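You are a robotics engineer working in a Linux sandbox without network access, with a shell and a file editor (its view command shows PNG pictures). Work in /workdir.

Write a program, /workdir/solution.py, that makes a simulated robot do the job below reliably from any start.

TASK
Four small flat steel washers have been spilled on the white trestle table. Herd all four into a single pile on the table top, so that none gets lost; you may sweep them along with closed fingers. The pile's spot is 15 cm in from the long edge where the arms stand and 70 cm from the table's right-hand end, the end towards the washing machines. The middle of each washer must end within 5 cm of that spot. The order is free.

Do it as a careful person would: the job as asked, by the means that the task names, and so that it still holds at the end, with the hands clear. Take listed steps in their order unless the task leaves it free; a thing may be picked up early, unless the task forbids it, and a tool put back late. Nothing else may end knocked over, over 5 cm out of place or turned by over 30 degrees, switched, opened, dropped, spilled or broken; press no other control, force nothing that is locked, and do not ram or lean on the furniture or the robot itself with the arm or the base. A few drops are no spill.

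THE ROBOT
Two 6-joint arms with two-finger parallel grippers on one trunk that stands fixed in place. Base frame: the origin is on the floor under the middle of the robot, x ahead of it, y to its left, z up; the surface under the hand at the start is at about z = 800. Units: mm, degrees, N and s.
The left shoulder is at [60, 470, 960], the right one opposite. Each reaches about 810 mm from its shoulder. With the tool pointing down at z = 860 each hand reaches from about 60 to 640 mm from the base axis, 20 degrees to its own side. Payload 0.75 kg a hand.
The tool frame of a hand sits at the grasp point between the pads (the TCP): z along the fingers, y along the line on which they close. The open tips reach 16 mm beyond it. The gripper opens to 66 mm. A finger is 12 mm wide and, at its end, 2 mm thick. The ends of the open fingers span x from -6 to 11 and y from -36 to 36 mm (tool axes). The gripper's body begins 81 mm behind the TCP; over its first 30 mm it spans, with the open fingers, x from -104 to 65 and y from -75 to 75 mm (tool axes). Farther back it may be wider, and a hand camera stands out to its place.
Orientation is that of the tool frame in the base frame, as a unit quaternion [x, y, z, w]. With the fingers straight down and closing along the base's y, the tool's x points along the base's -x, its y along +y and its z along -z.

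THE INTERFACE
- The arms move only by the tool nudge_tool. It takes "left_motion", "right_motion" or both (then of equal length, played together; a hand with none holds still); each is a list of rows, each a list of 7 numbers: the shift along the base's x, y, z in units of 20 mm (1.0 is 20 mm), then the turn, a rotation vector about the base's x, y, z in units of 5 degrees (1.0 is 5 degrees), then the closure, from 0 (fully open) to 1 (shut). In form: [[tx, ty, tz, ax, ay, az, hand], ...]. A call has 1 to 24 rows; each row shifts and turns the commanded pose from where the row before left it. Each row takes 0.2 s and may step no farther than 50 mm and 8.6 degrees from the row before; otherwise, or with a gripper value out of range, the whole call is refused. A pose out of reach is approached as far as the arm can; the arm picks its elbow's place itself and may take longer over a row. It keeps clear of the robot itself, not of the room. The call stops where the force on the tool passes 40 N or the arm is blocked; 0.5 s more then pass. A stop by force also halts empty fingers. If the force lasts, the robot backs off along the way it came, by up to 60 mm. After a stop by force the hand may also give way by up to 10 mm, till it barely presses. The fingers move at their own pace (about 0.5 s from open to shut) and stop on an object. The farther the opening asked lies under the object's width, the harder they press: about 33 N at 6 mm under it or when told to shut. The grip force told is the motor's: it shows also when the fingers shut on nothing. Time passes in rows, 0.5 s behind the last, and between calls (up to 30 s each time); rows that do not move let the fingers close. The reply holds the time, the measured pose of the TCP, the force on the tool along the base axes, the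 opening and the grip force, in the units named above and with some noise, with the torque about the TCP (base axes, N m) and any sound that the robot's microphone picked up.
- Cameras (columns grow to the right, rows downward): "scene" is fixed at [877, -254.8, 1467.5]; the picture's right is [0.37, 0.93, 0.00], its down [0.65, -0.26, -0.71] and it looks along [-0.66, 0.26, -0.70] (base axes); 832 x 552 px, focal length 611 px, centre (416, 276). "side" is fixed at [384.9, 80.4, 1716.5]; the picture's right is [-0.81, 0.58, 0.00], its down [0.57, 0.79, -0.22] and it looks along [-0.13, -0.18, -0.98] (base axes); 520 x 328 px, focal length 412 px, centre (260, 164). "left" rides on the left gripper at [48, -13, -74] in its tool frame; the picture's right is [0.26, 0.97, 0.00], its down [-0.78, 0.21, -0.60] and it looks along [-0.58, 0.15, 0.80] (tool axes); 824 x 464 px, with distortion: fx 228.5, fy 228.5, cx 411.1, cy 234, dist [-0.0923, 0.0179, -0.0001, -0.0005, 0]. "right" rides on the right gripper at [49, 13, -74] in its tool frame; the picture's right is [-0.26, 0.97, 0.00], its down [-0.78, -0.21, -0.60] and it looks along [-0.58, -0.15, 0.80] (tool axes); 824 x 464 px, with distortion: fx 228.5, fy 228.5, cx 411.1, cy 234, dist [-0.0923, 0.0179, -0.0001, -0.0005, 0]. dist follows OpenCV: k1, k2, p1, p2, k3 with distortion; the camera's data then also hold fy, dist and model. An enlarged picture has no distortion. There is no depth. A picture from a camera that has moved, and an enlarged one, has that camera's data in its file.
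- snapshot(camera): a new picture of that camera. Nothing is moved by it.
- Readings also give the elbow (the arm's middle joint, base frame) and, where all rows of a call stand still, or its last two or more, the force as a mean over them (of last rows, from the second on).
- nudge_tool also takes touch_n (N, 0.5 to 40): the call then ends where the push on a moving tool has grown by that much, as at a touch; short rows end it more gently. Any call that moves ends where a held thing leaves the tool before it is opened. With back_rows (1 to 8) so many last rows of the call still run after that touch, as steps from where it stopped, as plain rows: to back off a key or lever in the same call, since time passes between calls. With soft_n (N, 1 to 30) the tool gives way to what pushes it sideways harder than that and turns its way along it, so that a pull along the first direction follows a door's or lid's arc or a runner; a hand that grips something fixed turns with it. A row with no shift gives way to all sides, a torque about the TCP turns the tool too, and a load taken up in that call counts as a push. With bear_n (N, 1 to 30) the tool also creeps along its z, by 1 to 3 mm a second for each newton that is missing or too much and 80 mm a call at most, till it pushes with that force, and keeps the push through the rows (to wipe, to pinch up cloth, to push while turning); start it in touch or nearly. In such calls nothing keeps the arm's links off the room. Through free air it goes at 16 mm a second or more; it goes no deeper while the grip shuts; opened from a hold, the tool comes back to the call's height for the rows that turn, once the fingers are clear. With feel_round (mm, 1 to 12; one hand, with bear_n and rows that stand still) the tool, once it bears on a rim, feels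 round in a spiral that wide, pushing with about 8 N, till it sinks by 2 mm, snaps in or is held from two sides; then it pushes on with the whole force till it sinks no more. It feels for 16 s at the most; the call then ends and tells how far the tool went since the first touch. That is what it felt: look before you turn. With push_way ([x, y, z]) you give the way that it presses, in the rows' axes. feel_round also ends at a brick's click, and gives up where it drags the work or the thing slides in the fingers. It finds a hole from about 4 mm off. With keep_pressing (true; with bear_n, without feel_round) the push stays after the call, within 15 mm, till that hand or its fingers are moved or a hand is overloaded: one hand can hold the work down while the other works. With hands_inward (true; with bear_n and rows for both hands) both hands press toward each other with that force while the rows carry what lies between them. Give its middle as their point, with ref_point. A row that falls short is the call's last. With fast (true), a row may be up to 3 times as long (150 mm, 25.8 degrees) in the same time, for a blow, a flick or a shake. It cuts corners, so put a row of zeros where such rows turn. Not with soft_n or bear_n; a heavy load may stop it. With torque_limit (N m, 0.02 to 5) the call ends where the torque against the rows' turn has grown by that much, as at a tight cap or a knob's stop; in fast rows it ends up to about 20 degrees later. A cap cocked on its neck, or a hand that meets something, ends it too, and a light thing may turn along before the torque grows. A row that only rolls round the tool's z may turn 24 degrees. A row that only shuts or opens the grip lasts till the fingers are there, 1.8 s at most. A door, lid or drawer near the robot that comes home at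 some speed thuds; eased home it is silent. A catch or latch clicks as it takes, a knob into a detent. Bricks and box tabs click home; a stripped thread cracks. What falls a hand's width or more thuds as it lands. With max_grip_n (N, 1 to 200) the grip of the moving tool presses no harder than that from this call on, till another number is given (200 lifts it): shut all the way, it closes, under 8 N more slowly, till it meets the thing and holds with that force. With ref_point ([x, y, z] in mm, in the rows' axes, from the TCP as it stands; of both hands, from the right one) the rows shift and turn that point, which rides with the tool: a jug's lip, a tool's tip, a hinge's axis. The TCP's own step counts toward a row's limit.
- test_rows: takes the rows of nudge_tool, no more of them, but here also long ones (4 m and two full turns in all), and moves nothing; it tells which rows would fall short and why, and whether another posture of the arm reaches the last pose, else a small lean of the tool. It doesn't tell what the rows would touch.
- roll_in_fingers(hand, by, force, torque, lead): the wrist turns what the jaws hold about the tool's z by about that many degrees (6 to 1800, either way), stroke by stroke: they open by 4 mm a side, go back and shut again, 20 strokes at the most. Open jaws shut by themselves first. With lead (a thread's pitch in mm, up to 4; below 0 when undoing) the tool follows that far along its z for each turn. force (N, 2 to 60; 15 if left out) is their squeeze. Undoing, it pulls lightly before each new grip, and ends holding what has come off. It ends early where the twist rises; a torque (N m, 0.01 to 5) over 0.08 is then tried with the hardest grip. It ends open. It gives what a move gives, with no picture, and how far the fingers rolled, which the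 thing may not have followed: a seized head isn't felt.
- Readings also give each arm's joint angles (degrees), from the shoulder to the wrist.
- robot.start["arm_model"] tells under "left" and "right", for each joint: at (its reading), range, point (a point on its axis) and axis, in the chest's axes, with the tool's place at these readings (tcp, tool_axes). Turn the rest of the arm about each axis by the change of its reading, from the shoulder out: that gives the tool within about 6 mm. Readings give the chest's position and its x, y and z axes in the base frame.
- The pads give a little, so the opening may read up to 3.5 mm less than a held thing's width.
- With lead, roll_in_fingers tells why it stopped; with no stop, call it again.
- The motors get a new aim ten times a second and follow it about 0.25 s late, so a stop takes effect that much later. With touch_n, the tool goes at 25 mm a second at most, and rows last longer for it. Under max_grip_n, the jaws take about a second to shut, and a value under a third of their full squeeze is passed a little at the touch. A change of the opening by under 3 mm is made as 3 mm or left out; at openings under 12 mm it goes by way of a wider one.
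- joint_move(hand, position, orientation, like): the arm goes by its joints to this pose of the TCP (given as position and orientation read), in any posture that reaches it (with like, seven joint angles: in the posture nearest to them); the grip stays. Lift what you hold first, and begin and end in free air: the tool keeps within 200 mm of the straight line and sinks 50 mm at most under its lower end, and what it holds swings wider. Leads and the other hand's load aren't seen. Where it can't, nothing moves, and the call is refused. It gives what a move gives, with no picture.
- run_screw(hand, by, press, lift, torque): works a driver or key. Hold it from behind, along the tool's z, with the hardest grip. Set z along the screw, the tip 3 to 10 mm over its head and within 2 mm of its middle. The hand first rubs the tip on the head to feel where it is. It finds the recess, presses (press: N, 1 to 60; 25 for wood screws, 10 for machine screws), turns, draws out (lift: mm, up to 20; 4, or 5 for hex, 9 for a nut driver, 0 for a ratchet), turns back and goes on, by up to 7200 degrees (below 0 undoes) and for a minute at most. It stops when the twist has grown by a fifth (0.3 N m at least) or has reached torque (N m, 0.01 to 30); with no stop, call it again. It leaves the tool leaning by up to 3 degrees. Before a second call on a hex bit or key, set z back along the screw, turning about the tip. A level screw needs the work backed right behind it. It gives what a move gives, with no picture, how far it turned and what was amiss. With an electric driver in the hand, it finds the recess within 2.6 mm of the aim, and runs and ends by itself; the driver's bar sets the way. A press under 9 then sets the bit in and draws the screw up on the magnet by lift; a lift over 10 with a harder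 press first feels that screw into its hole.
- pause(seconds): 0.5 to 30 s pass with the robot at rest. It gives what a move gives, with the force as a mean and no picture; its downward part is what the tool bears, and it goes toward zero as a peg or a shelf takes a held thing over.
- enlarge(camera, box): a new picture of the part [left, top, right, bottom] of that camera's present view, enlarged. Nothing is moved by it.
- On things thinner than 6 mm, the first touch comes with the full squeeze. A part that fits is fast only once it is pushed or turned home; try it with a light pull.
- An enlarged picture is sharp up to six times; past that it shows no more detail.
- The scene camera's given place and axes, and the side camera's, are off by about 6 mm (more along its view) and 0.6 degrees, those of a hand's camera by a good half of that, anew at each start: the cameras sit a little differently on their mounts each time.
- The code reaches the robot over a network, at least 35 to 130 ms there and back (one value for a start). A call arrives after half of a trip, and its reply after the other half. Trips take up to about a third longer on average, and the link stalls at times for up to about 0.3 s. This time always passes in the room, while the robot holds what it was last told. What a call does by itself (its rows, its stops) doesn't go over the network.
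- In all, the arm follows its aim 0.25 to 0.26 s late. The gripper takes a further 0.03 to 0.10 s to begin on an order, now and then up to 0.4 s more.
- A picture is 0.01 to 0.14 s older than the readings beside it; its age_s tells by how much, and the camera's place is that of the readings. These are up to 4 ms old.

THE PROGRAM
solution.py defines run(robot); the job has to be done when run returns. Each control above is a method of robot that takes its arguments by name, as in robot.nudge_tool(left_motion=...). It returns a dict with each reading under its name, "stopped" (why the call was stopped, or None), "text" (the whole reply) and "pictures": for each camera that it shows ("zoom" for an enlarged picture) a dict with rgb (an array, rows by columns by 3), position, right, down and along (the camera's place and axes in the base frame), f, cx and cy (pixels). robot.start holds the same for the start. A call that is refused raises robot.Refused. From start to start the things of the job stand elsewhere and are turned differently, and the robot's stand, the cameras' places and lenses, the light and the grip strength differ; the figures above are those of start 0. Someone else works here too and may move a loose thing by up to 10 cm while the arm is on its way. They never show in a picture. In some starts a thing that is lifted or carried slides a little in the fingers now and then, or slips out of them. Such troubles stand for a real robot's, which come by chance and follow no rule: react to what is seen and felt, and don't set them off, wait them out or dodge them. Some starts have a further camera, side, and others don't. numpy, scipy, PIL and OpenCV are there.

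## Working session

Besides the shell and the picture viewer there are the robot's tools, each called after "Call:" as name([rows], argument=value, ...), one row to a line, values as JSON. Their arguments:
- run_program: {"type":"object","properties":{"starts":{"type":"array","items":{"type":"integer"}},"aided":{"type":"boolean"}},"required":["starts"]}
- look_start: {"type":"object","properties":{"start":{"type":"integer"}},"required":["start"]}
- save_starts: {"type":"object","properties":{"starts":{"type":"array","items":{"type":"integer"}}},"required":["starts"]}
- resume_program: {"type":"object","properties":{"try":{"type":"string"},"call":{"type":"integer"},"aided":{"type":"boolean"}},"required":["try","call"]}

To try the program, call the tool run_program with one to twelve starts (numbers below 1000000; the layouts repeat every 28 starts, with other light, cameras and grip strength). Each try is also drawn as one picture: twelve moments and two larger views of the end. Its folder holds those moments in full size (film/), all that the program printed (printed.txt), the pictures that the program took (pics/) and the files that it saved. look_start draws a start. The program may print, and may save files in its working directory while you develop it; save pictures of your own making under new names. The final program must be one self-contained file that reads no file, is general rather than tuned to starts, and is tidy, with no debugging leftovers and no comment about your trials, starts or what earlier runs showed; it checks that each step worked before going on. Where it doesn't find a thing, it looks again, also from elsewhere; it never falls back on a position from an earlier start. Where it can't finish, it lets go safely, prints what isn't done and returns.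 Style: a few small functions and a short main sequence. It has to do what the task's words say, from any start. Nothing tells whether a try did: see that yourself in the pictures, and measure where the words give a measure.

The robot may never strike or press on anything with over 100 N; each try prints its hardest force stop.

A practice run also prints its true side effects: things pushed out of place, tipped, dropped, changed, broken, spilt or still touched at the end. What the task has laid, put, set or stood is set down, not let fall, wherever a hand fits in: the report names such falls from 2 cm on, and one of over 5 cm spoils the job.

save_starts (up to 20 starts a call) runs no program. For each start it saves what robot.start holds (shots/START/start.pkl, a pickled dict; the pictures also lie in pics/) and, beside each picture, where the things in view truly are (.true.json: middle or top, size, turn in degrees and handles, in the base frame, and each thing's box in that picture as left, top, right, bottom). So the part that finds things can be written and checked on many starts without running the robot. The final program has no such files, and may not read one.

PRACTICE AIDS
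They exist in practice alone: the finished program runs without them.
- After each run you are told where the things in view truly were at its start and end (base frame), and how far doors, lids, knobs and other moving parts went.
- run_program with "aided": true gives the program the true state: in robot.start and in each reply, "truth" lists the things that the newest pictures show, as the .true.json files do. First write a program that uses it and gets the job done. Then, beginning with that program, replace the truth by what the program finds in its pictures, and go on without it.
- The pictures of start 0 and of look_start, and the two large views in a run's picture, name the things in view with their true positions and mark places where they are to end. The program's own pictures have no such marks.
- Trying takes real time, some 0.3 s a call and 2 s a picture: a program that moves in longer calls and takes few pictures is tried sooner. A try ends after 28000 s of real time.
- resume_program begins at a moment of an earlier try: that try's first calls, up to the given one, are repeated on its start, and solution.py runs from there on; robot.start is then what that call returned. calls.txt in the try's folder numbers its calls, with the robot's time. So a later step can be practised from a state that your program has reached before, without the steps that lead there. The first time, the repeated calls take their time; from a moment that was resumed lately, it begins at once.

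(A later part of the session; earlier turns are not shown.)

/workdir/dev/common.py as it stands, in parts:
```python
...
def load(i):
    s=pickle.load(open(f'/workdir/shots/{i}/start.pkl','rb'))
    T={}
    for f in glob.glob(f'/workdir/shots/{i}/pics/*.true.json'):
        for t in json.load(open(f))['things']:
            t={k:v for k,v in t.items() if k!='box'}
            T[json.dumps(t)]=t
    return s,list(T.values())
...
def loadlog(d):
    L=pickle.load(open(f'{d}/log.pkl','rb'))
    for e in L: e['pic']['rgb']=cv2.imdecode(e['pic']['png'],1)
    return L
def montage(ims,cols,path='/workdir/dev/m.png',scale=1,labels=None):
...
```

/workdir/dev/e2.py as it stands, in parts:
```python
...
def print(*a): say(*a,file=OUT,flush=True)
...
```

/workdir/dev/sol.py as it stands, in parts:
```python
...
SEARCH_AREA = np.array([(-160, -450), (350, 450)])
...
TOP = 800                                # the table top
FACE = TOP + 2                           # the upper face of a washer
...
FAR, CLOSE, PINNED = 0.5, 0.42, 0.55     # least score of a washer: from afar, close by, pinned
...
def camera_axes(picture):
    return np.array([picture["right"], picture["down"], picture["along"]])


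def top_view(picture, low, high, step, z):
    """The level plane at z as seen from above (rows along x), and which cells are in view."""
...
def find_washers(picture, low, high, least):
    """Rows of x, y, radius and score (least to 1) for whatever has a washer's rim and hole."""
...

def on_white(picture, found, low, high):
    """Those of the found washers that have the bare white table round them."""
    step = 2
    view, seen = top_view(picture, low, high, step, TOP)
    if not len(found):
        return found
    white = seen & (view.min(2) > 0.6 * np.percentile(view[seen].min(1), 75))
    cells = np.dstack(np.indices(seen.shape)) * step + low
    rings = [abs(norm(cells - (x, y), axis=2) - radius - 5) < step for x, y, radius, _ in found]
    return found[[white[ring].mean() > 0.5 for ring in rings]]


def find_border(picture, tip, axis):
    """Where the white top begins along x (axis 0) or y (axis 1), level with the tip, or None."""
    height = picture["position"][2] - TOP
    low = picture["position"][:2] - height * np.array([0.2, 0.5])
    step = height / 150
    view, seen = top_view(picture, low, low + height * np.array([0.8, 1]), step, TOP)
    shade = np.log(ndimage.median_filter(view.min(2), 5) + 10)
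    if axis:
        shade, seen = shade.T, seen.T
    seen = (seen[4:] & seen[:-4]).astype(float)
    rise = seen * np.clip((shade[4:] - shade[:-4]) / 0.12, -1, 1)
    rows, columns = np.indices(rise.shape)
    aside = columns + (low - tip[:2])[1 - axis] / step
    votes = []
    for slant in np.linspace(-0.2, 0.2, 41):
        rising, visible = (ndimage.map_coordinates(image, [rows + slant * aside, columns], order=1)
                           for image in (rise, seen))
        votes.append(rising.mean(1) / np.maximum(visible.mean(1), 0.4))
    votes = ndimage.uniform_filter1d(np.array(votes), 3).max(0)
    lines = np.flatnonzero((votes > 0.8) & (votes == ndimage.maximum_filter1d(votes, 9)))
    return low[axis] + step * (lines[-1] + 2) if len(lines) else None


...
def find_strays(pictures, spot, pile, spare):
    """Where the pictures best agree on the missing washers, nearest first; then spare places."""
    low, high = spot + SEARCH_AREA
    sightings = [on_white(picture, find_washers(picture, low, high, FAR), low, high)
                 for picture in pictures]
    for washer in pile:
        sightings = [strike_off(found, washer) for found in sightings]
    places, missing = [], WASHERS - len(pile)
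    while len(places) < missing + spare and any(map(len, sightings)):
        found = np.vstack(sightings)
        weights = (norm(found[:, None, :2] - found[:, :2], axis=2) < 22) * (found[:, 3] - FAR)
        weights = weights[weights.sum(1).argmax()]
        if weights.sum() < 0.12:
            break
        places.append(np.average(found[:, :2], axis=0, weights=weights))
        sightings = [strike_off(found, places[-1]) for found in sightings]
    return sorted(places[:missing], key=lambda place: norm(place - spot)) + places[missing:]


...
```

```bash
cd /workdir && grep -v '^    ' runs/019_start63/out.txt | grep -v 'slide\|count_pile' | cut -c1-200 | tail -14; python - <<'E'
import sys; sys.path.insert(0,'dev')
from common import *
import sol
from sol import *
np.set_printoptions(precision=2,suppress=True,linewidth=200)
L=loadlog('runs/019_start63')
idx=[i for i,e in enumerate(L) if 'survey' in e['label']]
lo,hi=np.array([338,-61])+SEARCH_AREA
ims=[];labs=[]
sh={c:[e for e in L if e['cam']==c and 'shift' in e][0] for c in('left','right')}
for i in idx[:10]:
    e=L[i]; p=dict(e['pic'])
    if e['cam'] in sh: p['position']=p['position']+sh[e['cam']]['shift']@camera_axes(p); p['fingers']=cv2.imdecode(sh[e['cam']]['fingers'],0)
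    F=on_white(p,find_washers(p,lo,hi,FAR),lo,hi); print(i,e['cam'],F.round(2).tolist())
    v,seen=top_view(p,lo,hi,1.7,FACE); v[~seen]*=0.3; v=v.clip(0,255).astype('u1')
    for f in F: cv2.circle(v,tuple(int(x) for x in ((f[:2]-lo)/1.7)[::-1]),15,(0,200,0))
    for w in e['W']: cv2.circle(v,tuple(int(x) for x in ((w[:2]-lo)/1.7)[::-1]),2,(255,0,0))
    if 'tall' in e:
        for t in e['tall']: cv2.circle(v,tuple(int(x) for x in ((t-lo)/1.7)[::-1]),1,(0,0,255))
    ims.append(v); labs.append(f"{i} {e['cam']}")
for i,e in enumerate(L):
    if 'tall' in e:
        v=np.full_like(ims[0],255)
        for t in e['tall']: cv2.circle(v,tuple(int(x) for x in ((t-lo)/1.7)[::-1]),1,(0,0,255))
        for w in e['W']: cv2.circle(v,tuple(int(x) for x in ((w[:2]-lo)/1.7)[::-1]),4,(255,0,0))
        ims.append(v); labs.append(f'tall {i}')
montage(ims[:12],3,labels=labs)
E
```

```text
45 herd/pin right tip [400.6  -3.3 879.8] found [[390.0, 6.47, 14.85, 0.78], [348.75, -49.82, 10.95, 0.88]] true [[356.0, -58.0, 22.0], [329.0, -76.0, 34.0], [395.0, 1.0, 28.0]]
46 herd/pin right tip [392.4   7.  837. ] found [[388.0, 2.47, 13.9, 0.89]] true [[395.0, 1.0, 28.0]]
47 herd/pin right tip [389.5   7.3 803. ] found [[387.52, 1.77, 13.9, 0.0]] true [[396.0, 3.0, 28.0]]
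STRAYS [[407.0, 283.0], [548.0, -110.0]] true [[359.0, -61.0], [330.0, -79.0], [337.0, -50.0], [393.0, 248.0]]
65 herd/pin left tip [407.8 283.3 886.3] found [] true [[393.0, 248.0, 22.0]]
67 herd/pin right tip [ 547.4 -112.8  878.1] found [] true []
STRAYS [[411.0, 289.0], [379.0, 236.0], [547.0, -109.0]] true [[359.0, -61.0], [330.0, -79.0], [337.0, -50.0], [393.0, 248.0]]
80 herd/pin left tip [377.1 236.3 879.5] found [[382.66, 245.23, 9.7, 0.75]] true [[393.0, 248.0, 22.0]]
81 herd/pin left tip [384.4 243.9 828.6] found [[389.16, 251.23, 10.4, 0.89]] true [[393.0, 248.0, 22.0]]
82 herd/pin left tip [393.3 247.2 800.9] found [[390.34, 249.71, 10.4, 0.0]] true [[395.0, 246.0, 22.0]]
87 herd/pin right tip [348.4   4.  887. ] found [[340.59, 11.87, 11.47, 0.76], [326.48, -41.05, 13.12, 0.69], [347.06, -52.81, 11.06, 0.86], [318.25, -68.1, 16.41, 0.75]] true [[359.0, -61.0, 22.0], [
88 herd/pin right tip [340.4   6.2 828.1] found [[340.09, 7.37, 11.1, 0.82]] true [[337.0, -50.0, 28.0], [348.0, 6.0, 22.0]]
89 herd/pin right tip [342.8  12.2 802.2] found [[340.32, 7.68, 11.1, 0.0]] true [[349.0, 8.0, 22.0]]
RESULT [ 8. 35. 16. 26.] centre [ -6. -14.] spot err [-12. -11.] mis 12.5 laps 3 t 356.5 calls 187 pics 97
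0 left [[246.6, 121.03, 9.79, 0.79], [263.47, -250.09, 16.87, 0.76], [536.75, -106.14, 9.79, 0.57]]
1 left [[251.68, 124.25, 10.56, 0.88], [552.0, -109.09, 9.78, 0.62]]
2 left [[489.96, 94.11, 14.42, 0.94], [561.86, -102.8, 9.0, 0.58]]
3 left [[379.44, 236.88, 11.34, 0.92], [478.49, 83.3, 14.45, 0.94], [553.05, -117.03, 9.0, 0.61]]
4 right [[260.61, 165.33, 12.86, 0.85], [278.24, -219.1, 15.94, 0.94], [411.52, 300.81, 12.86, 0.92], [509.55, 128.98, 12.86, 0.61]]
5 right [[287.76, -214.64, 15.92, 0.93], [410.7, 303.44, 13.61, 0.92], [513.87, 133.31, 13.61, 0.74]]
6 right [[526.71, 146.69, 16.72, 0.86], [602.85, -68.49, 9.77, 0.55], [627.13, -461.34, 9.77, 0.57]]
7 right [[321.3, -221.04, 17.62, 0.9], [570.96, 183.12, 17.62, 0.88], [647.09, -49.74, 9.0, 0.56]]
8 scene [[301.37, 101.39, 12.13, 0.87], [352.33, -287.5, 19.01, 0.8], [439.94, 227.44, 12.75, 0.83], [557.95, 74.57, 15.26, 0.82], [651.82, -126.58, 9.0, 0.56]]
9 side [[316.0, -248.5, 17.4, 0.88], [511.0, 104.0, 14.25, 0.75], [599.5, -91.0, 10.05, 0.57]]
```

View /workdir/dev/m.png

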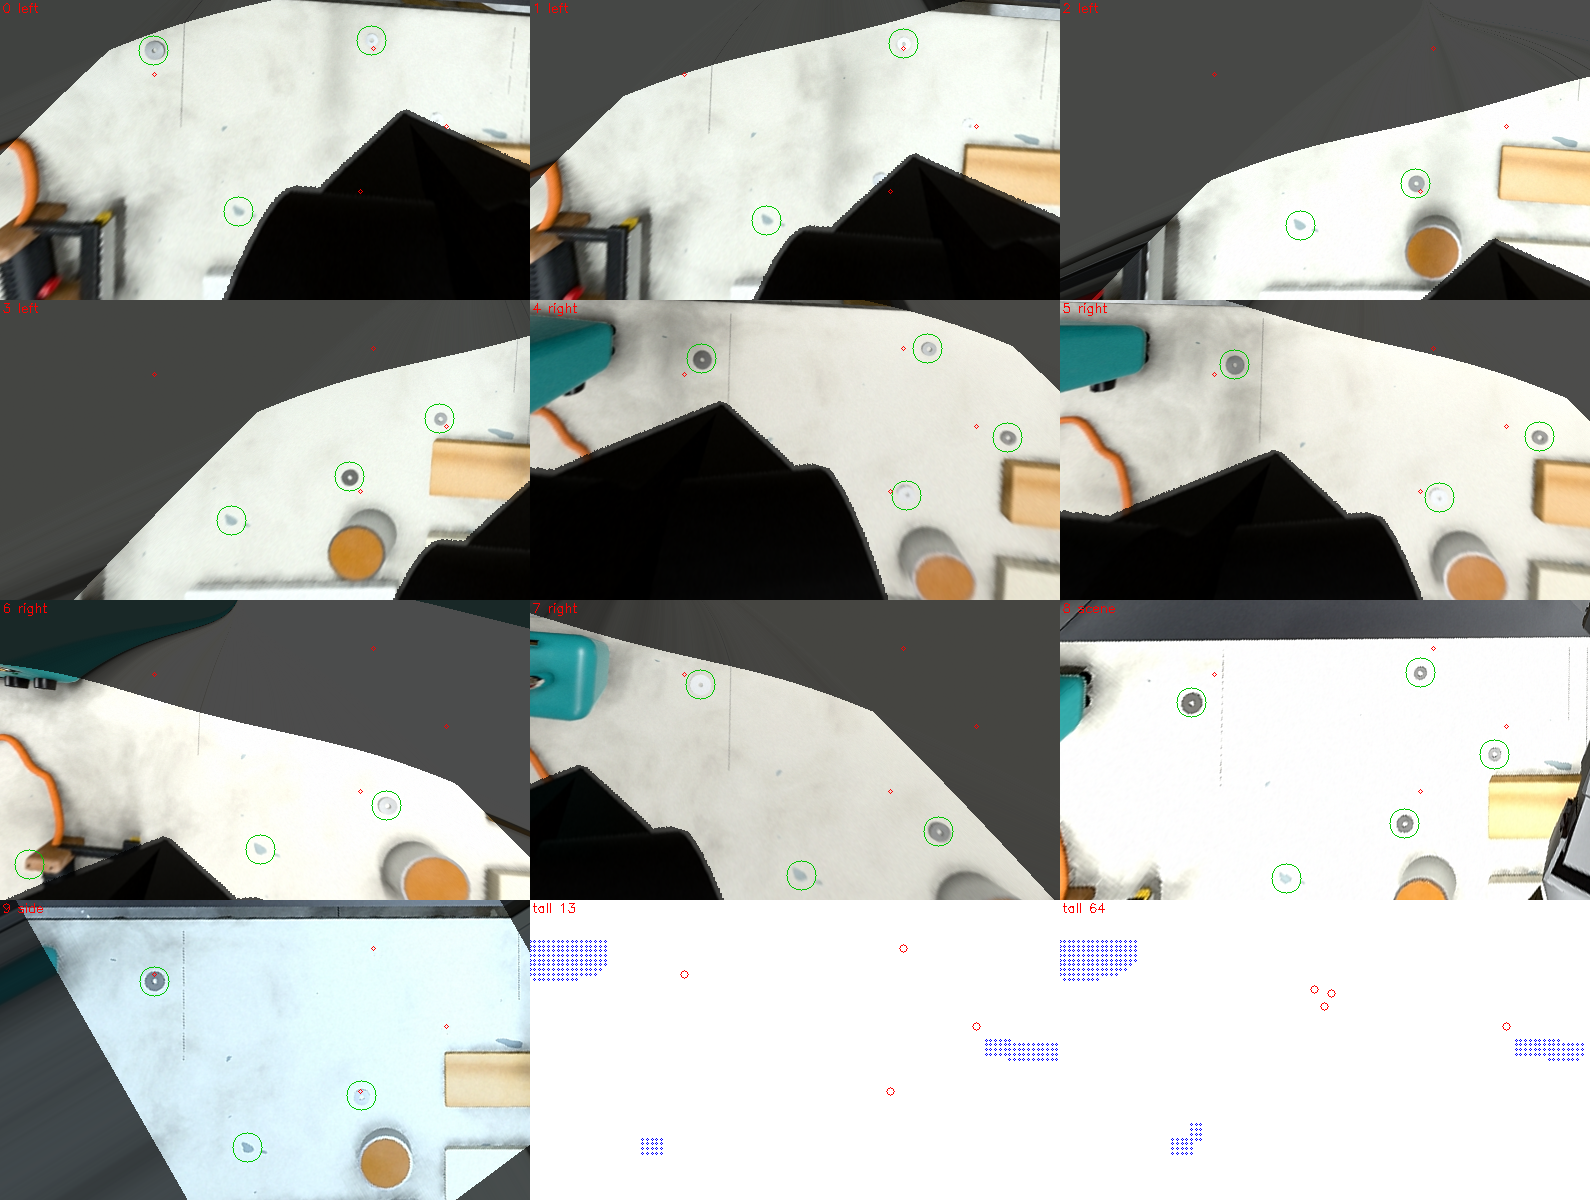

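```bash
cd /workdir && cat > dev/sight_cache.py <<'E'
import sys,glob,re; sys.path.insert(0,'/workdir/dev')
from common import *
from sol import *
from multiprocessing import Pool
def one(d):
    cv2.setNumThreads(1)
    L=loadlog(d); txt=open(d+'/out.txt').read()
    spot=np.array(list(map(float,re.search(r'SPOT \[(.*?)\]',txt)[1].split())))
    sh={c:[e for e in L if e['cam']==c and 'shift' in e] for c in('left','right')}
    lo,hi=spot+SEARCH_AREA; out=[]
    for e in L:
        if 'survey' not in e['label']: break
        p=dict(e['pic'])
        if sh.get(e['cam']): s=sh[e['cam']][0]; p['position']=p['position']+s['shift']@camera_axes(p); p['fingers']=cv2.imdecode(s['fingers'],0)
        out.append((e['cam'],p['position'],on_white(p,find_washers(p,lo,hi,FAR),lo,hi)))
    return d[5:],spot,L[0]['W'],out
if __name__=='__main__':
    with Pool(2) as P: R=P.map(one,sorted(glob.glob('runs/009*')+glob.glob('runs/01[01245689]*')))
    pickle.dump(R,open('dev/sight_cache.pkl','wb'))
E
time python dev/sight_cache.py; cat > dev/clus.py <<'E'
import sys,pickle,numpy as np; sys.path.insert(0,'/workdir/dev')
from numpy.linalg import norm
R=pickle.load(open('dev/sight_cache.pkl','rb'))
def strike(f,p,r):
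    d=norm(f[:,:2]-p[:2],axis=1); return f[d>d.min(initial=r)]
def strays(S,power,agree,r,base):
    s=[]
    for c,pos,f in S:
        f=f.copy(); h=pos[2]-800
        f[:,3]=(f[:,3]-base)*(h/norm(np.c_[f[:,:2]-pos[:2],np.full(len(f),h)],axis=1))**power; s.append(f)
    P=[];Ws=[]
    while len(P)<4 and any(map(len,s)):
        f=np.vstack(s); w=(norm(f[:,None,:2]-f[:,:2],axis=2)<agree)*f[:,3]; w=w[w.sum(1).argmax()]
        P.append(np.average(f[:,:2],axis=0,weights=w)); Ws.append(w.sum()); s=[strike(x,P[-1],r) for x in s]
    return np.array(P),np.array(Ws)
from scipy.optimize import linear_sum_assignment as lsa
for noside in (0,1):
  for power,agree,r in [(0,22,60),(2,22,60),(3,22,60),(4,22,60),(2,30,60),(3,30,60),(2,22,80),(3,22,80),(3,30,80),(2,30,80),(4,30,80),(3,40,80),(3,30,100),(0,30,80)]:
    E=[];T=[];bad=[]
    for name,spot,W,S in R:
        P,w=strays([x for x in S if not(noside and x[0]=='side')],power,agree,r,0.5)
        D=norm(W[:,None,:2]-P,axis=2); i,j=lsa(np.minimum(D,100)); e=np.full(len(W),100.); e[i]=D[i,j]; E+=list(e); T+=list(w[j][D[i,j]<50])
        if e.max()>50: bad.append(name[4:])
    E=np.array(E); print(noside,(power,agree,r),'n',len(E),'>30',(E>30).sum(),'>50',(E>50).sum(),'med',np.median(E).round(1),'least w',np.sort(T)[:3].round(2),bad[:8])
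E
python dev/clus.py
```

```text
0 (0, 22, 60) n 188 >30 17 >50 7 med 9.4 least w [0.36 0.38 0.39] ['start41', 'start63', 'start22', 'start27', 'start22', 'start63']
0 (2, 22, 60) n 188 >30 15 >50 3 med 9.2 least w [0.17 0.23 0.27] ['start41', 'start69', 'start22']
0 (3, 22, 60) n 188 >30 15 >50 3 med 9.0 least w [0.16 0.17 0.23] ['start41', 'start69', 'start22']
0 (4, 22, 60) n 188 >30 15 >50 3 med 9.1 least w [0.13 0.14 0.19] ['start41', 'start69', 'start22']
0 (2, 30, 60) n 188 >30 12 >50 2 med 9.1 least w [0.17 0.23 0.31] ['start22']
0 (3, 30, 60) n 188 >30 13 >50 2 med 9.0 least w [0.16 0.17 0.26] ['start22']
0 (2, 22, 80) n 188 >30 16 >50 3 med 9.3 least w [0.17 0.23 0.27] ['start41', 'start69', 'start22']
0 (3, 22, 80) n 188 >30 16 >50 3 med 9.1 least w [0.16 0.17 0.23] ['start41', 'start69', 'start22']
0 (3, 30, 80) n 188 >30 14 >50 2 med 9.0 least w [0.16 0.17 0.27] ['start22']
0 (2, 30, 80) n 188 >30 13 >50 2 med 9.1 least w [0.17 0.23 0.31] ['start22']
0 (4, 30, 80) n 188 >30 13 >50 2 med 8.9 least w [0.13 0.14 0.23] ['start22']
0 (3, 40, 80) n 188 >30 9 >50 1 med 9.5 least w [0.16 0.17 0.27] ['start22']
0 (3, 30, 100) n 188 >30 14 >50 2 med 9.2 least w [0.16 0.17 0.27] ['start22']
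0 (0, 30, 80) n 188 >30 16 >50 5 med 9.4 least w [0.4  0.42 0.43] ['start63', 'start22', 'start27', 'start22', 'start63']
1 (0, 22, 60) n 188 >30 27 >50 9 med 11.6 least w [0.25 0.27 0.36] ['start41', 'start0', 'start63', 'start13', 'start22', 'start27', 'start22', 'start63']
1 (2, 22, 60) n 188 >30 24 >50 4 med 11.6 least w [0.2  0.21 0.23] ['start41', 'start69', 'start27', 'start22']
1 (3, 22, 60) n 188 >30 26 >50 4 med 11.5 least w [0.17 0.17 0.19] ['start41', 'start69', 'start27', 'start22']
1 (4, 22, 60) n 188 >30 24 >50 4 med 11.7 least w [0.13 0.15 0.16] ['start41', 'start69', 'start27', 'start22']
1 (2, 30, 60) n 188 >30 19 >50 3 med 10.7 least w [0.23 0.28 0.3 ] ['start27', 'start22']
1 (3, 30, 60) n 188 >30 21 >50 3 med 11.0 least w [0.17 0.23 0.26] ['start27', 'start22']
1 (2, 22, 80) n 188 >30 24 >50 4 med 11.8 least w [0.2  0.2  0.21] ['start41', 'start69', 'start27', 'start22']
1 (3, 22, 80) n 188 >30 26 >50 4 med 11.6 least w [0.14 0.17 0.17] ['start41', 'start69', 'start27', 'start22']
1 (3, 30, 80) n 188 >30 21 >50 3 med 11.0 least w [0.14 0.17 0.23] ['start27', 'start22']
1 (2, 30, 80) n 188 >30 19 >50 3 med 10.7 least w [0.2  0.23 0.28] ['start27', 'start22']
1 (4, 30, 80) n 188 >30 20 >50 3 med 11.3 least w [0.1  0.13 0.18] ['start27', 'start22']
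1 (3, 40, 80) n 188 >30 13 >50 2 med 10.7 least w [0.14 0.17 0.19] ['start27', 'start22']
1 (3, 30, 100) n 188 >30 21 >50 3 med 11.1 least w [0.14 0.17 0.23] ['start27', 'start22']
1 (0, 30, 80) n 188 >30 25 >50 7 med 11.2 least w [0.4  0.41 0.42] ['start12', 'start0', 'start63', 'start22', 'start27', 'start22', 'start63']
real	2m16.945s
user	4m18.873s
sys	0m7.524s
```

```bash
cd /workdir && cp dev/sol.py dev/sol_v4.py && sed -i 's/for power,agree,r in \[.*\]:/for power,agree,r in [(2,35,60),(2,40,60),(2,40,80),(2,45,70),(2,50,80)]:/' dev/clus.py && python dev/clus.py && python - <<'E'
s=open('dev/sol.py').read()
def rep(a,b):
    global s
    assert s.count(a)==1,a; s=s.replace(a,b)
i=s.index("def on_white("); j=s.index("def find_border(")
s=s[:i]+'''def find_from_afar(picture, low, high):
    """Rows of x, y and weight for washers on the bare white table; slanting views weigh less."""
    step, camera = 2, picture["position"]
    found = find_washers(picture, low, high, FAR)
    if len(found):
        view, seen = top_view(picture, low, high, step, TOP)
        white = seen & (view.min(2) > 0.6 * np.percentile(view[seen].min(1), 75))
        cells = np.dstack(np.indices(seen.shape)) * step + low
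        rings = [abs(norm(cells - washer[:2], axis=2) - washer[2] - 5) < step for washer in found]
        found = found[[white[ring].mean() > 0.5 for ring in rings]]
    slant = norm(found[:, :2] - camera[:2], axis=1) / (camera[2] - TOP)
    return np.c_[found[:, :2], (found[:, 3] - FAR) / (1 + slant ** 2)]


'''+s[j:]
rep('''    low, high = spot + SEARCH_AREA
    sightings = [on_white(picture, find_washers(picture, low, high, FAR), low, high)
                 for picture in pictures]
''','''    sightings = [find_from_afar(picture, *(spot + SEARCH_AREA)) for picture in pictures]
''')
rep("axis=2) < 22) * (found[:, 3] - FAR)","axis=2) < 40) * found[:, 2]")
rep("if weights.sum() < 0.12:","if weights.sum() < 0.07:")
open('dev/sol.py','w').write(s)
E
awk 'length>100' dev/sol.py; python - <<'E'
import sys,re; sys.path.insert(0,'/workdir/dev')
from common import *
from sol import *
for d in ['runs/019_start63','runs/019_start22','runs/019_start10']:
    L=loadlog(d); spot=np.array(list(map(float,re.search(r'SPOT \[(.*?)\]',open(d+'/out.txt').read())[1].split())))
    sh={c:[e for e in L if e['cam']==c and 'shift' in e][0] for c in('left','right')}
    idx=[i for i,e in enumerate(L) if 'survey' in e['label']]
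    for k in range(0,len(idx),10):
        P=[]
        for i in idx[k:k+10]:
            e=L[i]; p=dict(e['pic'])
            if e['cam'] in sh: p['position']=p['position']+sh[e['cam']]['shift']@camera_axes(p); p['fingers']=cv2.imdecode(sh[e['cam']]['fingers'],0)
            P.append(p)
        c=[e for e in L[:idx[k]] if 'count' in e['label']]; pile=c[-1]['found'] if c else []
        print(d,k//10,len(pile),np.round(find_strays(P,spot,pile,k//10)).tolist(),'true',e['W'][:,:2].tolist())
E
```

```text
0 (2, 35, 60) n 188 >30 11 >50 1 med 9.5 least w [0.17 0.23 0.31] ['start22']
0 (2, 40, 60) n 188 >30 9 >50 2 med 9.6 least w [0.17 0.31 0.33] ['start22', 'start22']
0 (2, 40, 80) n 188 >30 9 >50 1 med 9.6 least w [0.17 0.23 0.31] ['start22']
0 (2, 45, 70) n 188 >30 8 >50 1 med 9.3 least w [0.17 0.23 0.31] ['start22']
0 (2, 50, 80) n 188 >30 7 >50 1 med 9.1 least w [0.17 0.23 0.31] ['start22']
1 (2, 35, 60) n 188 >30 20 >50 2 med 10.8 least w [0.23 0.28 0.3 ] ['start27', 'start22']
1 (2, 40, 60) n 188 >30 14 >50 3 med 11.0 least w [0.21 0.28 0.31] ['start22', 'start27', 'start22']
1 (2, 40, 80) n 188 >30 13 >50 2 med 11.0 least w [0.2  0.21 0.23] ['start27', 'start22']
1 (2, 45, 70) n 188 >30 11 >50 2 med 10.8 least w [0.2  0.21 0.23] ['start27', 'start22']
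1 (2, 50, 80) n 188 >30 10 >50 2 med 10.8 least w [0.2  0.21 0.23] ['start27', 'start22']
runs/019_start63 0 0 [[295.0, -218.0], [250.0, 123.0], [496.0, 100.0], [380.0, 238.0]] true [[260.0, 124.0], [305.0, -249.0], [503.0, 102.0], [393.0, 248.0]]
runs/019_start63 1 3 [[385.0, 241.0], [390.0, -102.0]] true [[359.0, -61.0], [330.0, -79.0], [337.0, -50.0], [393.0, 248.0]]
runs/019_start63 2 3 [[381.0, 236.0], [411.0, 302.0], [391.0, -103.0]] true [[359.0, -61.0], [330.0, -79.0], [337.0, -50.0], [393.0, 248.0]]
runs/019_start22 0 0 [[448.0, 7.0], [235.0, -161.0], [283.0, 157.0], [220.0, 150.0]] true [[227.0, 100.0], [224.0, -163.0], [487.0, 22.0], [259.0, 165.0]]
runs/019_start22 1 3 [[262.0, 101.0], [315.0, -95.0]] true [[347.0, -49.0], [343.0, -76.0], [371.0, -49.0], [300.0, 114.0]]
runs/019_start10 0 0 [[384.0, -92.0], [370.0, 134.0], [449.0, 98.0], [425.0, 223.0]] true [[375.0, 130.0], [392.0, -96.0], [456.0, 93.0], [428.0, 219.0]]
runs/019_start10 1 2 [[347.0, 67.0], [348.0, 68.0], [571.0, -35.0]] true [[340.0, 63.0], [365.0, -11.0], [355.0, 17.0], [361.0, 61.0]]
```

```bash
cd /workdir && cat dev/sol.py dev/harness.py > solution.py
```

```text
(no output)
```

Call:
run_program(starts=[63,50,78,106], aided=true)

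```text
start 63: the program ran to its end; ended at 252 s after 209 calls; force stops 0; side effects: none; picture: runs/020_start63/film.png
truly, at the start (base frame, mm): fender washer middle [260.0, 124.0, 801.0], turned -26.0 degrees; trestle table top [600.0, -25.0, 800.0], turned -90.0 degrees; fender washer middle [305.0, -249.0, 801.0], turned 165.0 degrees; fender washer middle [503.0, 102.0, 801.0], turned 155.0 degrees; fender washer middle [393.0, 248.0, 801.0], turned -97.0 degrees; wax tin middle [600.0, 142.0, 814.0], turned -90.0 degrees; oak sill middle [470.0, 442.0, 808.0], turned -90.0 degrees; primed baseboard middle [630.0, 442.0, 808.0], turned -90.0 degrees; door casing piece middle [715.0, 30.0, 807.0], turned -86.0 degrees; radio tuning knob middle [333.0, -433.0, 856.0], turned to 0.0 degrees (shut 0.0, open 270.0); magazine catch middle [574.0, -293.0, 830.0], slid to -0.0 (shut 0.0, open 4.0)
truly, at the end (base frame, mm): fender washer middle [356.0, -52.0, 801.0], turned -25.0 degrees; trestle table top [600.0, -25.0, 800.0], turned -90.0 degrees; fender washer middle [329.0, -78.0, 801.0], turned 160.0 degrees; fender washer middle [333.0, -49.0, 801.0], turned 156.0 degrees; fender washer middle [355.0, -73.0, 801.0], turned -99.0 degrees; radio tuning knob middle [333.0, -433.0, 856.0], turned to 0.0 degrees (shut 0.0, open 270.0); radio middle [278.0, -530.0, 896.0], turned 88.0 degrees; oak sill middle [470.0, 442.0, 808.0], turned -90.0 degrees; magazine catch middle [574.0, -293.0, 830.0], slid to -0.0 (shut 0.0, open 4.0); nailer magazine middle [642.0, -293.0, 842.0], slid to 0.1 (shut 0.0, open 70.0); primed baseboard middle [630.0, 442.0, 808.0], turned -90.0 degrees
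truly, parts that move: radio tuning knob turns from 0 (shut) to 270 (open) degrees: 0 at the start, 0 to 0 on the way, 0 at the end; magazine catch slides from 0 (shut) to 4 (open) mm: -0 at the start, -0 to -0 on the way, -0 at the end; nailer magazine slides from 0 (shut) to 70 (open) mm: 0.1 at the start, 0.1 to 0.1 on the way, 0.1 at the end; nailer nose slides from 0 (shut) to 6 (open) mm: -0 at the start, -0 to -0 on the way, -0 at the end; radio volume knob turns from 0 (shut) to 270 (open) degrees: 0 at the start, 0 to 0 on the way, 0 at the end; nailer trigger slides from 0 (shut) to 6 (open) mm: -0 at the start, -0 to -0 on the way, -0 at the end; compressor fan turns from 0 (shut) to 360 (open) degrees: 0 at the start, 0 to 0 on the way, 0 at the end
Done: all four washers lie in the pile.
RESULT [ 6. 35. 17. 24.] centre [ -7. -13.] spot err [-11. -11.] mis 12.5 laps 1 t 252.2 calls 137 pics 71

start 50: the program ran to its end; ended at 329 s after 249 calls; force stops 0; side effects: none; picture: runs/020_start50/film.png
truly, at the start (base frame, mm): fender washer middle [227.0, 100.0, 801.0], turned -87.0 degrees; trestle table top [600.0, -25.0, 800.0], turned -90.0 degrees; fender washer middle [224.0, -163.0, 801.0], turned -104.0 degrees; fender washer middle [487.0, 22.0, 801.0], turned -12.0 degrees; fender washer middle [259.0, 165.0, 801.0], turned 26.0 degrees; wax tin middle [520.0, 100.0, 814.0], turned -90.0 degrees; magazine catch middle [574.0, -293.0, 830.0], slid to -0.0 (shut 0.0, open 4.0); radio tuning knob middle [333.0, -433.0, 856.0], turned to 0.0 degrees (shut 0.0, open 270.0); door casing piece middle [635.0, -12.0, 807.0], turned -86.0 degrees; nailer magazine middle [642.0, -293.0, 842.0], slid to 0.1 (shut 0.0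, open 70.0); oak sill middle [390.0, 400.0, 808.0], turned -90.0 degrees; radio volume knob middle [331.0, -479.0, 856.0], turned to 0.0 degrees (shut 0.0, open 270.0)
truly, at the end (base frame, mm): fender washer middle [343.0, -62.0, 801.0], turned -89.0 degrees; trestle table top [600.0, -25.0, 800.0], turned -90.0 degrees; fender washer middle [371.0, -62.0, 801.0], turned -102.0 degrees; fender washer middle [366.0, -33.0, 801.0], turned -7.0 degrees; fender washer middle [343.0, -40.0, 801.0], turned 31.0 degrees; radio tuning knob middle [333.0, -433.0, 856.0], turned to 0.0 degrees (shut 0.0, open 270.0); radio volume knob middle [331.0, -479.0, 856.0], turned to 0.0 degrees (shut 0.0, open 270.0); radio middle [278.0, -530.0, 896.0], turned 88.0 degrees; oak sill middle [390.0, 400.0, 808.0], turned -90.0 degrees; primed baseboard middle [550.0, 400.0, 808.0], turned -90.0 degrees; magazine catch middle [574.0, -293.0, 830.0], slid to -0.0 (shut 0.0, open 4.0); nailer magazine middle [642.0, -293.0, 842.0], slid to 0.1 (shut 0.0, open 70.0); wax tin middle [520.0, 100.0, 814.0], turned -90.0 degrees
truly, parts that move: magazine catch slides from 0 (shut) to 4 (open) mm: -0 at the start, -0 to -0 on the way, -0 at the end; radio tuning knob turns from 0 (shut) to 270 (open) degrees: 0 at the start, 0 to 0 on the way, 0 at the end; nailer magazine slides from 0 (shut) to 70 (open) mm: 0.1 at the start, 0.1 to 0.1 on the way, 0.1 at the end; radio volume knob turns from 0 (shut) to 270 (open) degrees: 0 at the start, 0 to 0 on the way, 0 at the end; nailer nose slides from 0 (shut) to 6 (open) mm: -0 at the start, -0 to -0 on the way, -0 at the end; compressor fan turns from 0 (shut) to 360 (open) degrees: 0 at the start, 0 to 0 on the way, 0 at the end; nailer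 trigger slides from 0 (shut) to 6 (open) mm: -0 at the start, -0 to -0 on the way, -0 at the end
herd: no washer is seen near [ 231. -169.]
Done: all four washers lie in the pile.
RESULT [14. 24. 23. 12.] centre [6. 1.] spot err [ 6. -0.] mis 8.3 laps 2 t 328.3 calls 166 pics 82

start 78: the program ran to its end; ended at 259 s after 211 calls; force stops 0; side effects: none; picture: runs/020_start78/film.png
truly, at the start (base frame, mm): fender washer middle [227.0, 100.0, 801.0], turned -87.0 degrees; trestle table top [600.0, -25.0, 800.0], turned -90.0 degrees; fender washer middle [224.0, -163.0, 801.0], turned -104.0 degrees; fender washer middle [487.0, 22.0, 801.0], turned -12.0 degrees; fender washer middle [259.0, 165.0, 801.0], turned 26.0 degrees; wax tin middle [520.0, 100.0, 814.0], turned -90.0 degrees; oak sill middle [390.0, 400.0, 808.0], turned -90.0 degrees; primed baseboard middle [550.0, 400.0, 808.0], turned -90.0 degrees; radio tuning knob middle [333.0, -433.0, 856.0], turned to 0.0 degrees (shut 0.0, open 270.0); magazine catch middle [574.0, -293.0, 830.0], slid to -0.0 (shut 0.0, open 4.0); door casing piece middle [635.0, -12.0, 807.0], turned -86.0 degrees; radio volume knob middle [331.0, -479.0, 856.0], turned to 0.0 degrees (shut 0.0, open 270.0); nailer magazine middle [642.0, -293.0, 842.0], slid to 0.1 (shut 0.0, open 70.0); radio middle [278.0, -530.0, 896.0], turned 88.0 degrees
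truly, at the end (base frame, mm): fender washer middle [364.0, -59.0, 801.0], turned -86.0 degrees; trestle table top [600.0, -25.0, 800.0], turned -90.0 degrees; fender washer middle [338.0, -65.0, 801.0], turned -103.0 degrees; fender washer middle [365.0, -34.0, 801.0], turned -12.0 degrees; fender washer middle [342.0, -38.0, 801.0], turned 23.0 degrees; radio tuning knob middle [333.0, -433.0, 856.0], turned to 0.0 degrees (shut 0.0, open 270.0); radio middle [278.0, -530.0, 896.0], turned 88.0 degrees; oak sill middle [390.0, 400.0, 808.0], turned -90.0 degrees; primed baseboard middle [550.0, 400.0, 808.0], turned -90.0 degrees; nailer magazine middle [642.0, -293.0, 842.0], slid to 0.1 (shut 0.0, open 70.0); wax tin middle [520.0, 100.0, 814.0], turned -90.0 degrees
truly, parts that move: radio tuning knob turns from 0 (shut) to 270 (open) degrees: 0 at the start, 0 to 0 on the way, 0 at the end; magazine catch slides from 0 (shut) to 4 (open) mm: -0 at the start, -0 to -0 on the way, -0 at the end; radio volume knob turns from 0 (shut) to 270 (open) degrees: 0 at the start, 0 to 0 on the way, 0 at the end; nailer magazine slides from 0 (shut) to 70 (open) mm: 0.1 at the start, 0.1 to 0.1 on the way, 0.1 at the end; nailer nose slides from 0 (shut) to 6 (open) mm: -0 at the start, -0 to -0 on the way, -0 at the end; compressor fan turns from 0 (shut) to 360 (open) degrees: 0 at the start, 0 to 0 on the way, 0 at the end; nailer trigger slides from 0 (shut) to 6 (open) mm: -0 at the start, -0 to -0 on the way, -0 at the end
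herd: no washer is seen near [227.  95.]
Done: all four washers lie in the pile.
RESULT [17. 19. 22. 14.] centre [2. 1.] spot err [ 6. -0.] mis 8.0 laps 2 t 258.6 calls 137 pics 73

start 106: the program ran to its end; ended at 291 s after 234 calls; force stops 0; side effects: none; picture: runs/020_start106/film.png
truly, at the start (base frame, mm): fender washer middle [227.0, 100.0, 801.0], turned -87.0 degrees; trestle table top [600.0, -25.0, 800.0], turned -90.0 degrees; fender washer middle [224.0, -163.0, 801.0], turned -104.0 degrees; fender washer middle [487.0, 22.0, 801.0], turned -11.0 degrees; fender washer middle [259.0, 165.0, 801.0], turned 26.0 degrees; wax tin middle [520.0, 100.0, 814.0], turned -90.0 degrees; oak sill middle [390.0, 400.0, 808.0], turned -90.0 degrees; primed baseboard middle [550.0, 400.0, 808.0], turned -90.0 degrees; radio tuning knob middle [333.0, -433.0, 856.0], turned to 0.0 degrees (shut 0.0, open 270.0); magazine catch middle [574.0, -293.0, 830.0], slid to -0.0 (shut 0.0, open 4.0); door casing piece middle [635.0, -12.0, 807.0], turned -86.0 degrees; radio volume knob middle [331.0, -479.0, 856.0], turned to 0.0 degrees (shut 0.0, open 270.0); nailer magazine middle [642.0, -293.0, 842.0], slid to 0.1 (shut 0.0, open 70.0); radio middle [278.0, -530.0, 896.0], turned 88.0 degrees; casing backing block middle [770.0, 0.0, 819.0], turned -90.0 degrees
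truly, at the end (base frame, mm): fender washer middle [346.0, -35.0, 801.0], turned -85.0 degrees; trestle table top [600.0, -25.0, 800.0], turned -90.0 degrees; fender washer middle [337.0, -61.0, 801.0], turned -102.0 degrees; fender washer middle [371.0, -33.0, 801.0], turned 6.0 degrees; fender washer middle [364.0, -56.0, 801.0], turned 31.0 degrees; radio tuning knob middle [333.0, -433.0, 856.0], turned to 0.0 degrees (shut 0.0, open 270.0); radio volume knob middle [331.0, -479.0, 856.0], turned to 0.0 degrees (shut 0.0, open 270.0); radio middle [278.0, -530.0, 896.0], turned 88.0 degrees; oak sill middle [390.0, 400.0, 808.0], turned -90.0 degrees; primed baseboard middle [550.0, 400.0, 808.0], turned -90.0 degrees; nailer magazine middle [642.0, -293.0, 842.0], slid to 0.1 (shut 0.0, open 70.0); wax tin middle [520.0, 100.0, 814.0], turned -90.0 degrees
truly, parts that move: radio tuning knob turns from 0 (shut) to 270 (open) degrees: 0 at the start, 0 to 0 on the way, 0 at the end; magazine catch slides from 0 (shut) to 4 (open) mm: -0 at the start, -0 to -0 on the way, -0 at the end; radio volume knob turns from 0 (shut) to 270 (open) degrees: 0 at the start, 0 to 0 on the way, 0 at the end; nailer magazine slides from 0 (shut) to 70 (open) mm: 0.1 at the start, 0.1 to 0.1 on the way, 0.1 at the end; nailer nose slides from 0 (shut) to 6 (open) mm: -0 at the start, -0 to -0 on the way, -0 at the end; compressor fan turns from 0 (shut) to 360 (open) degrees: 0 at the start, 0 to 0 on the way, 0 at the end; nailer trigger slides from 0 (shut) to 6 (open) mm: -0 at the start, -0 to -0 on the way, -0 at the end
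herd: no washer is seen near [226.  91.]
Done: all four washers lie in the pile.
RESULT [16. 17. 27. 15.] centre [4. 4.] spot err [ 6. -1.] mis 11.7 laps 2 t 291.2 calls 154 pics 79
```

```bash
cd /workdir && cp dev/sol.py solution.py; for d in runs/020_*; do echo == $d; grep 'STRAYS\|FIXED\|RESULT' $d/out.txt | cut -c1-220; done
```

```text
== runs/020_start106
STRAYS [[479.0, 4.0], [231.0, -163.0], [234.0, 98.0], [251.0, 156.0]] true [[227.0, 100.0], [224.0, -163.0], [487.0, 22.0], [259.0, 165.0]]
FIXED [[490.4, 15.6, 12.9, 0.8]] hand [485.22  27.31] true [[485.0, 20.0, 801.0, 28.0]]
FIXED [] hand [485.22  27.31] true [[485.0, 20.0, 801.0, 28.0]]
STRAYS [[246.0, 30.0], [314.0, -32.0]] true [[234.0, 37.0], [338.0, -60.0], [359.0, -32.0], [363.0, -55.0]]
RESULT [16. 17. 27. 15.] centre [4. 4.] spot err [ 6. -1.] mis 11.7 laps 2 t 291.2 calls 154 pics 79
== runs/020_start50
STRAYS [[493.0, 2.0], [232.0, -161.0], [231.0, 116.0], [271.0, 166.0]] true [[227.0, 100.0], [224.0, -163.0], [487.0, 22.0], [259.0, 165.0]]
FIXED [[461.1, -2.7, 14.8, 0.9]] hand [453.1   10.79] true [[451.0, 2.0, 801.0, 28.0]]
FIXED [[451.1, 11.8, 15.3, 0.8]] hand [453.1   10.79] true [[451.0, 2.0, 801.0, 28.0]]
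STRAYS [[246.0, -230.0], [304.0, -54.0]] true [[345.0, -62.0], [238.0, -228.0], [368.0, -39.0], [343.0, -40.0]]
RESULT [14. 24. 23. 12.] centre [6. 1.] spot err [ 6. -0.] mis 8.3 laps 2 t 328.3 calls 166 pics 82
== runs/020_start63
STRAYS [[296.0, -218.0], [250.0, 123.0], [496.0, 99.0], [379.0, 237.0]] true [[260.0, 124.0], [305.0, -249.0], [503.0, 102.0], [393.0, 248.0]]
FIXED [] hand [ 297.47 -237.61] true [[304.0, -251.0, 801.0, 34.0]]
FIXED [[313.5, -250.1, 17.4, 0.9]] hand [ 297.47 -237.61] true [[304.0, -251.0, 801.0, 34.0]]
RESULT [ 6. 35. 17. 24.] centre [ -7. -13.] spot err [-11. -11.] mis 12.5 laps 1 t 252.2 calls 137 pics 71
== runs/020_start78
STRAYS [[476.0, 5.0], [230.0, -164.0], [235.0, 99.0], [218.0, 149.0]] true [[227.0, 100.0], [224.0, -163.0], [487.0, 22.0], [259.0, 165.0]]
FIXED [] hand [486.82  28.53] true [[485.0, 20.0, 801.0, 28.0]]
FIXED [[487.8, 20.5, 14.3, 0.8]] hand [486.82  28.53] true [[485.0, 20.0, 801.0, 28.0]]
STRAYS [[271.0, 35.0], [303.0, -50.0]] true [[257.0, 42.0], [340.0, -65.0], [366.0, -36.0], [342.0, -38.0]]
RESULT [17. 19. 22. 14.] centre [2. 1.] spot err [ 6. -0.] mis 8.0 laps 2 t 258.6 calls 137 pics 73
```

```bash
cd /workdir && cmp dev/sol.py solution.py && md5sum solution.py && grep -c "truth\|open(\|pickle" solution.py; python - <<'E'
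import ast,builtins
src=open('/workdir/solution.py').read(); t=ast.parse(src)
defs=[n.name for n in ast.walk(t) if isinstance(n,(ast.FunctionDef,ast.ClassDef))]+[x.id for n in t.body if isinstance(n,ast.Assign) for tg in n.targets for x in ast.walk(tg) if isinstance(x,ast.Name)]
used={n.id for n in ast.walk(t) if isinstance(n,ast.Name) and isinstance(n.ctx,ast.Load)}|{n.attr for n in ast.walk(t) if isinstance(n,ast.Attribute)}
print('unused:',[d for d in defs if d not in used])
E
```

```text
50fa13ce68bd6f72562933788fad221a  solution.py
0
unused: ['run', '__init__']
```

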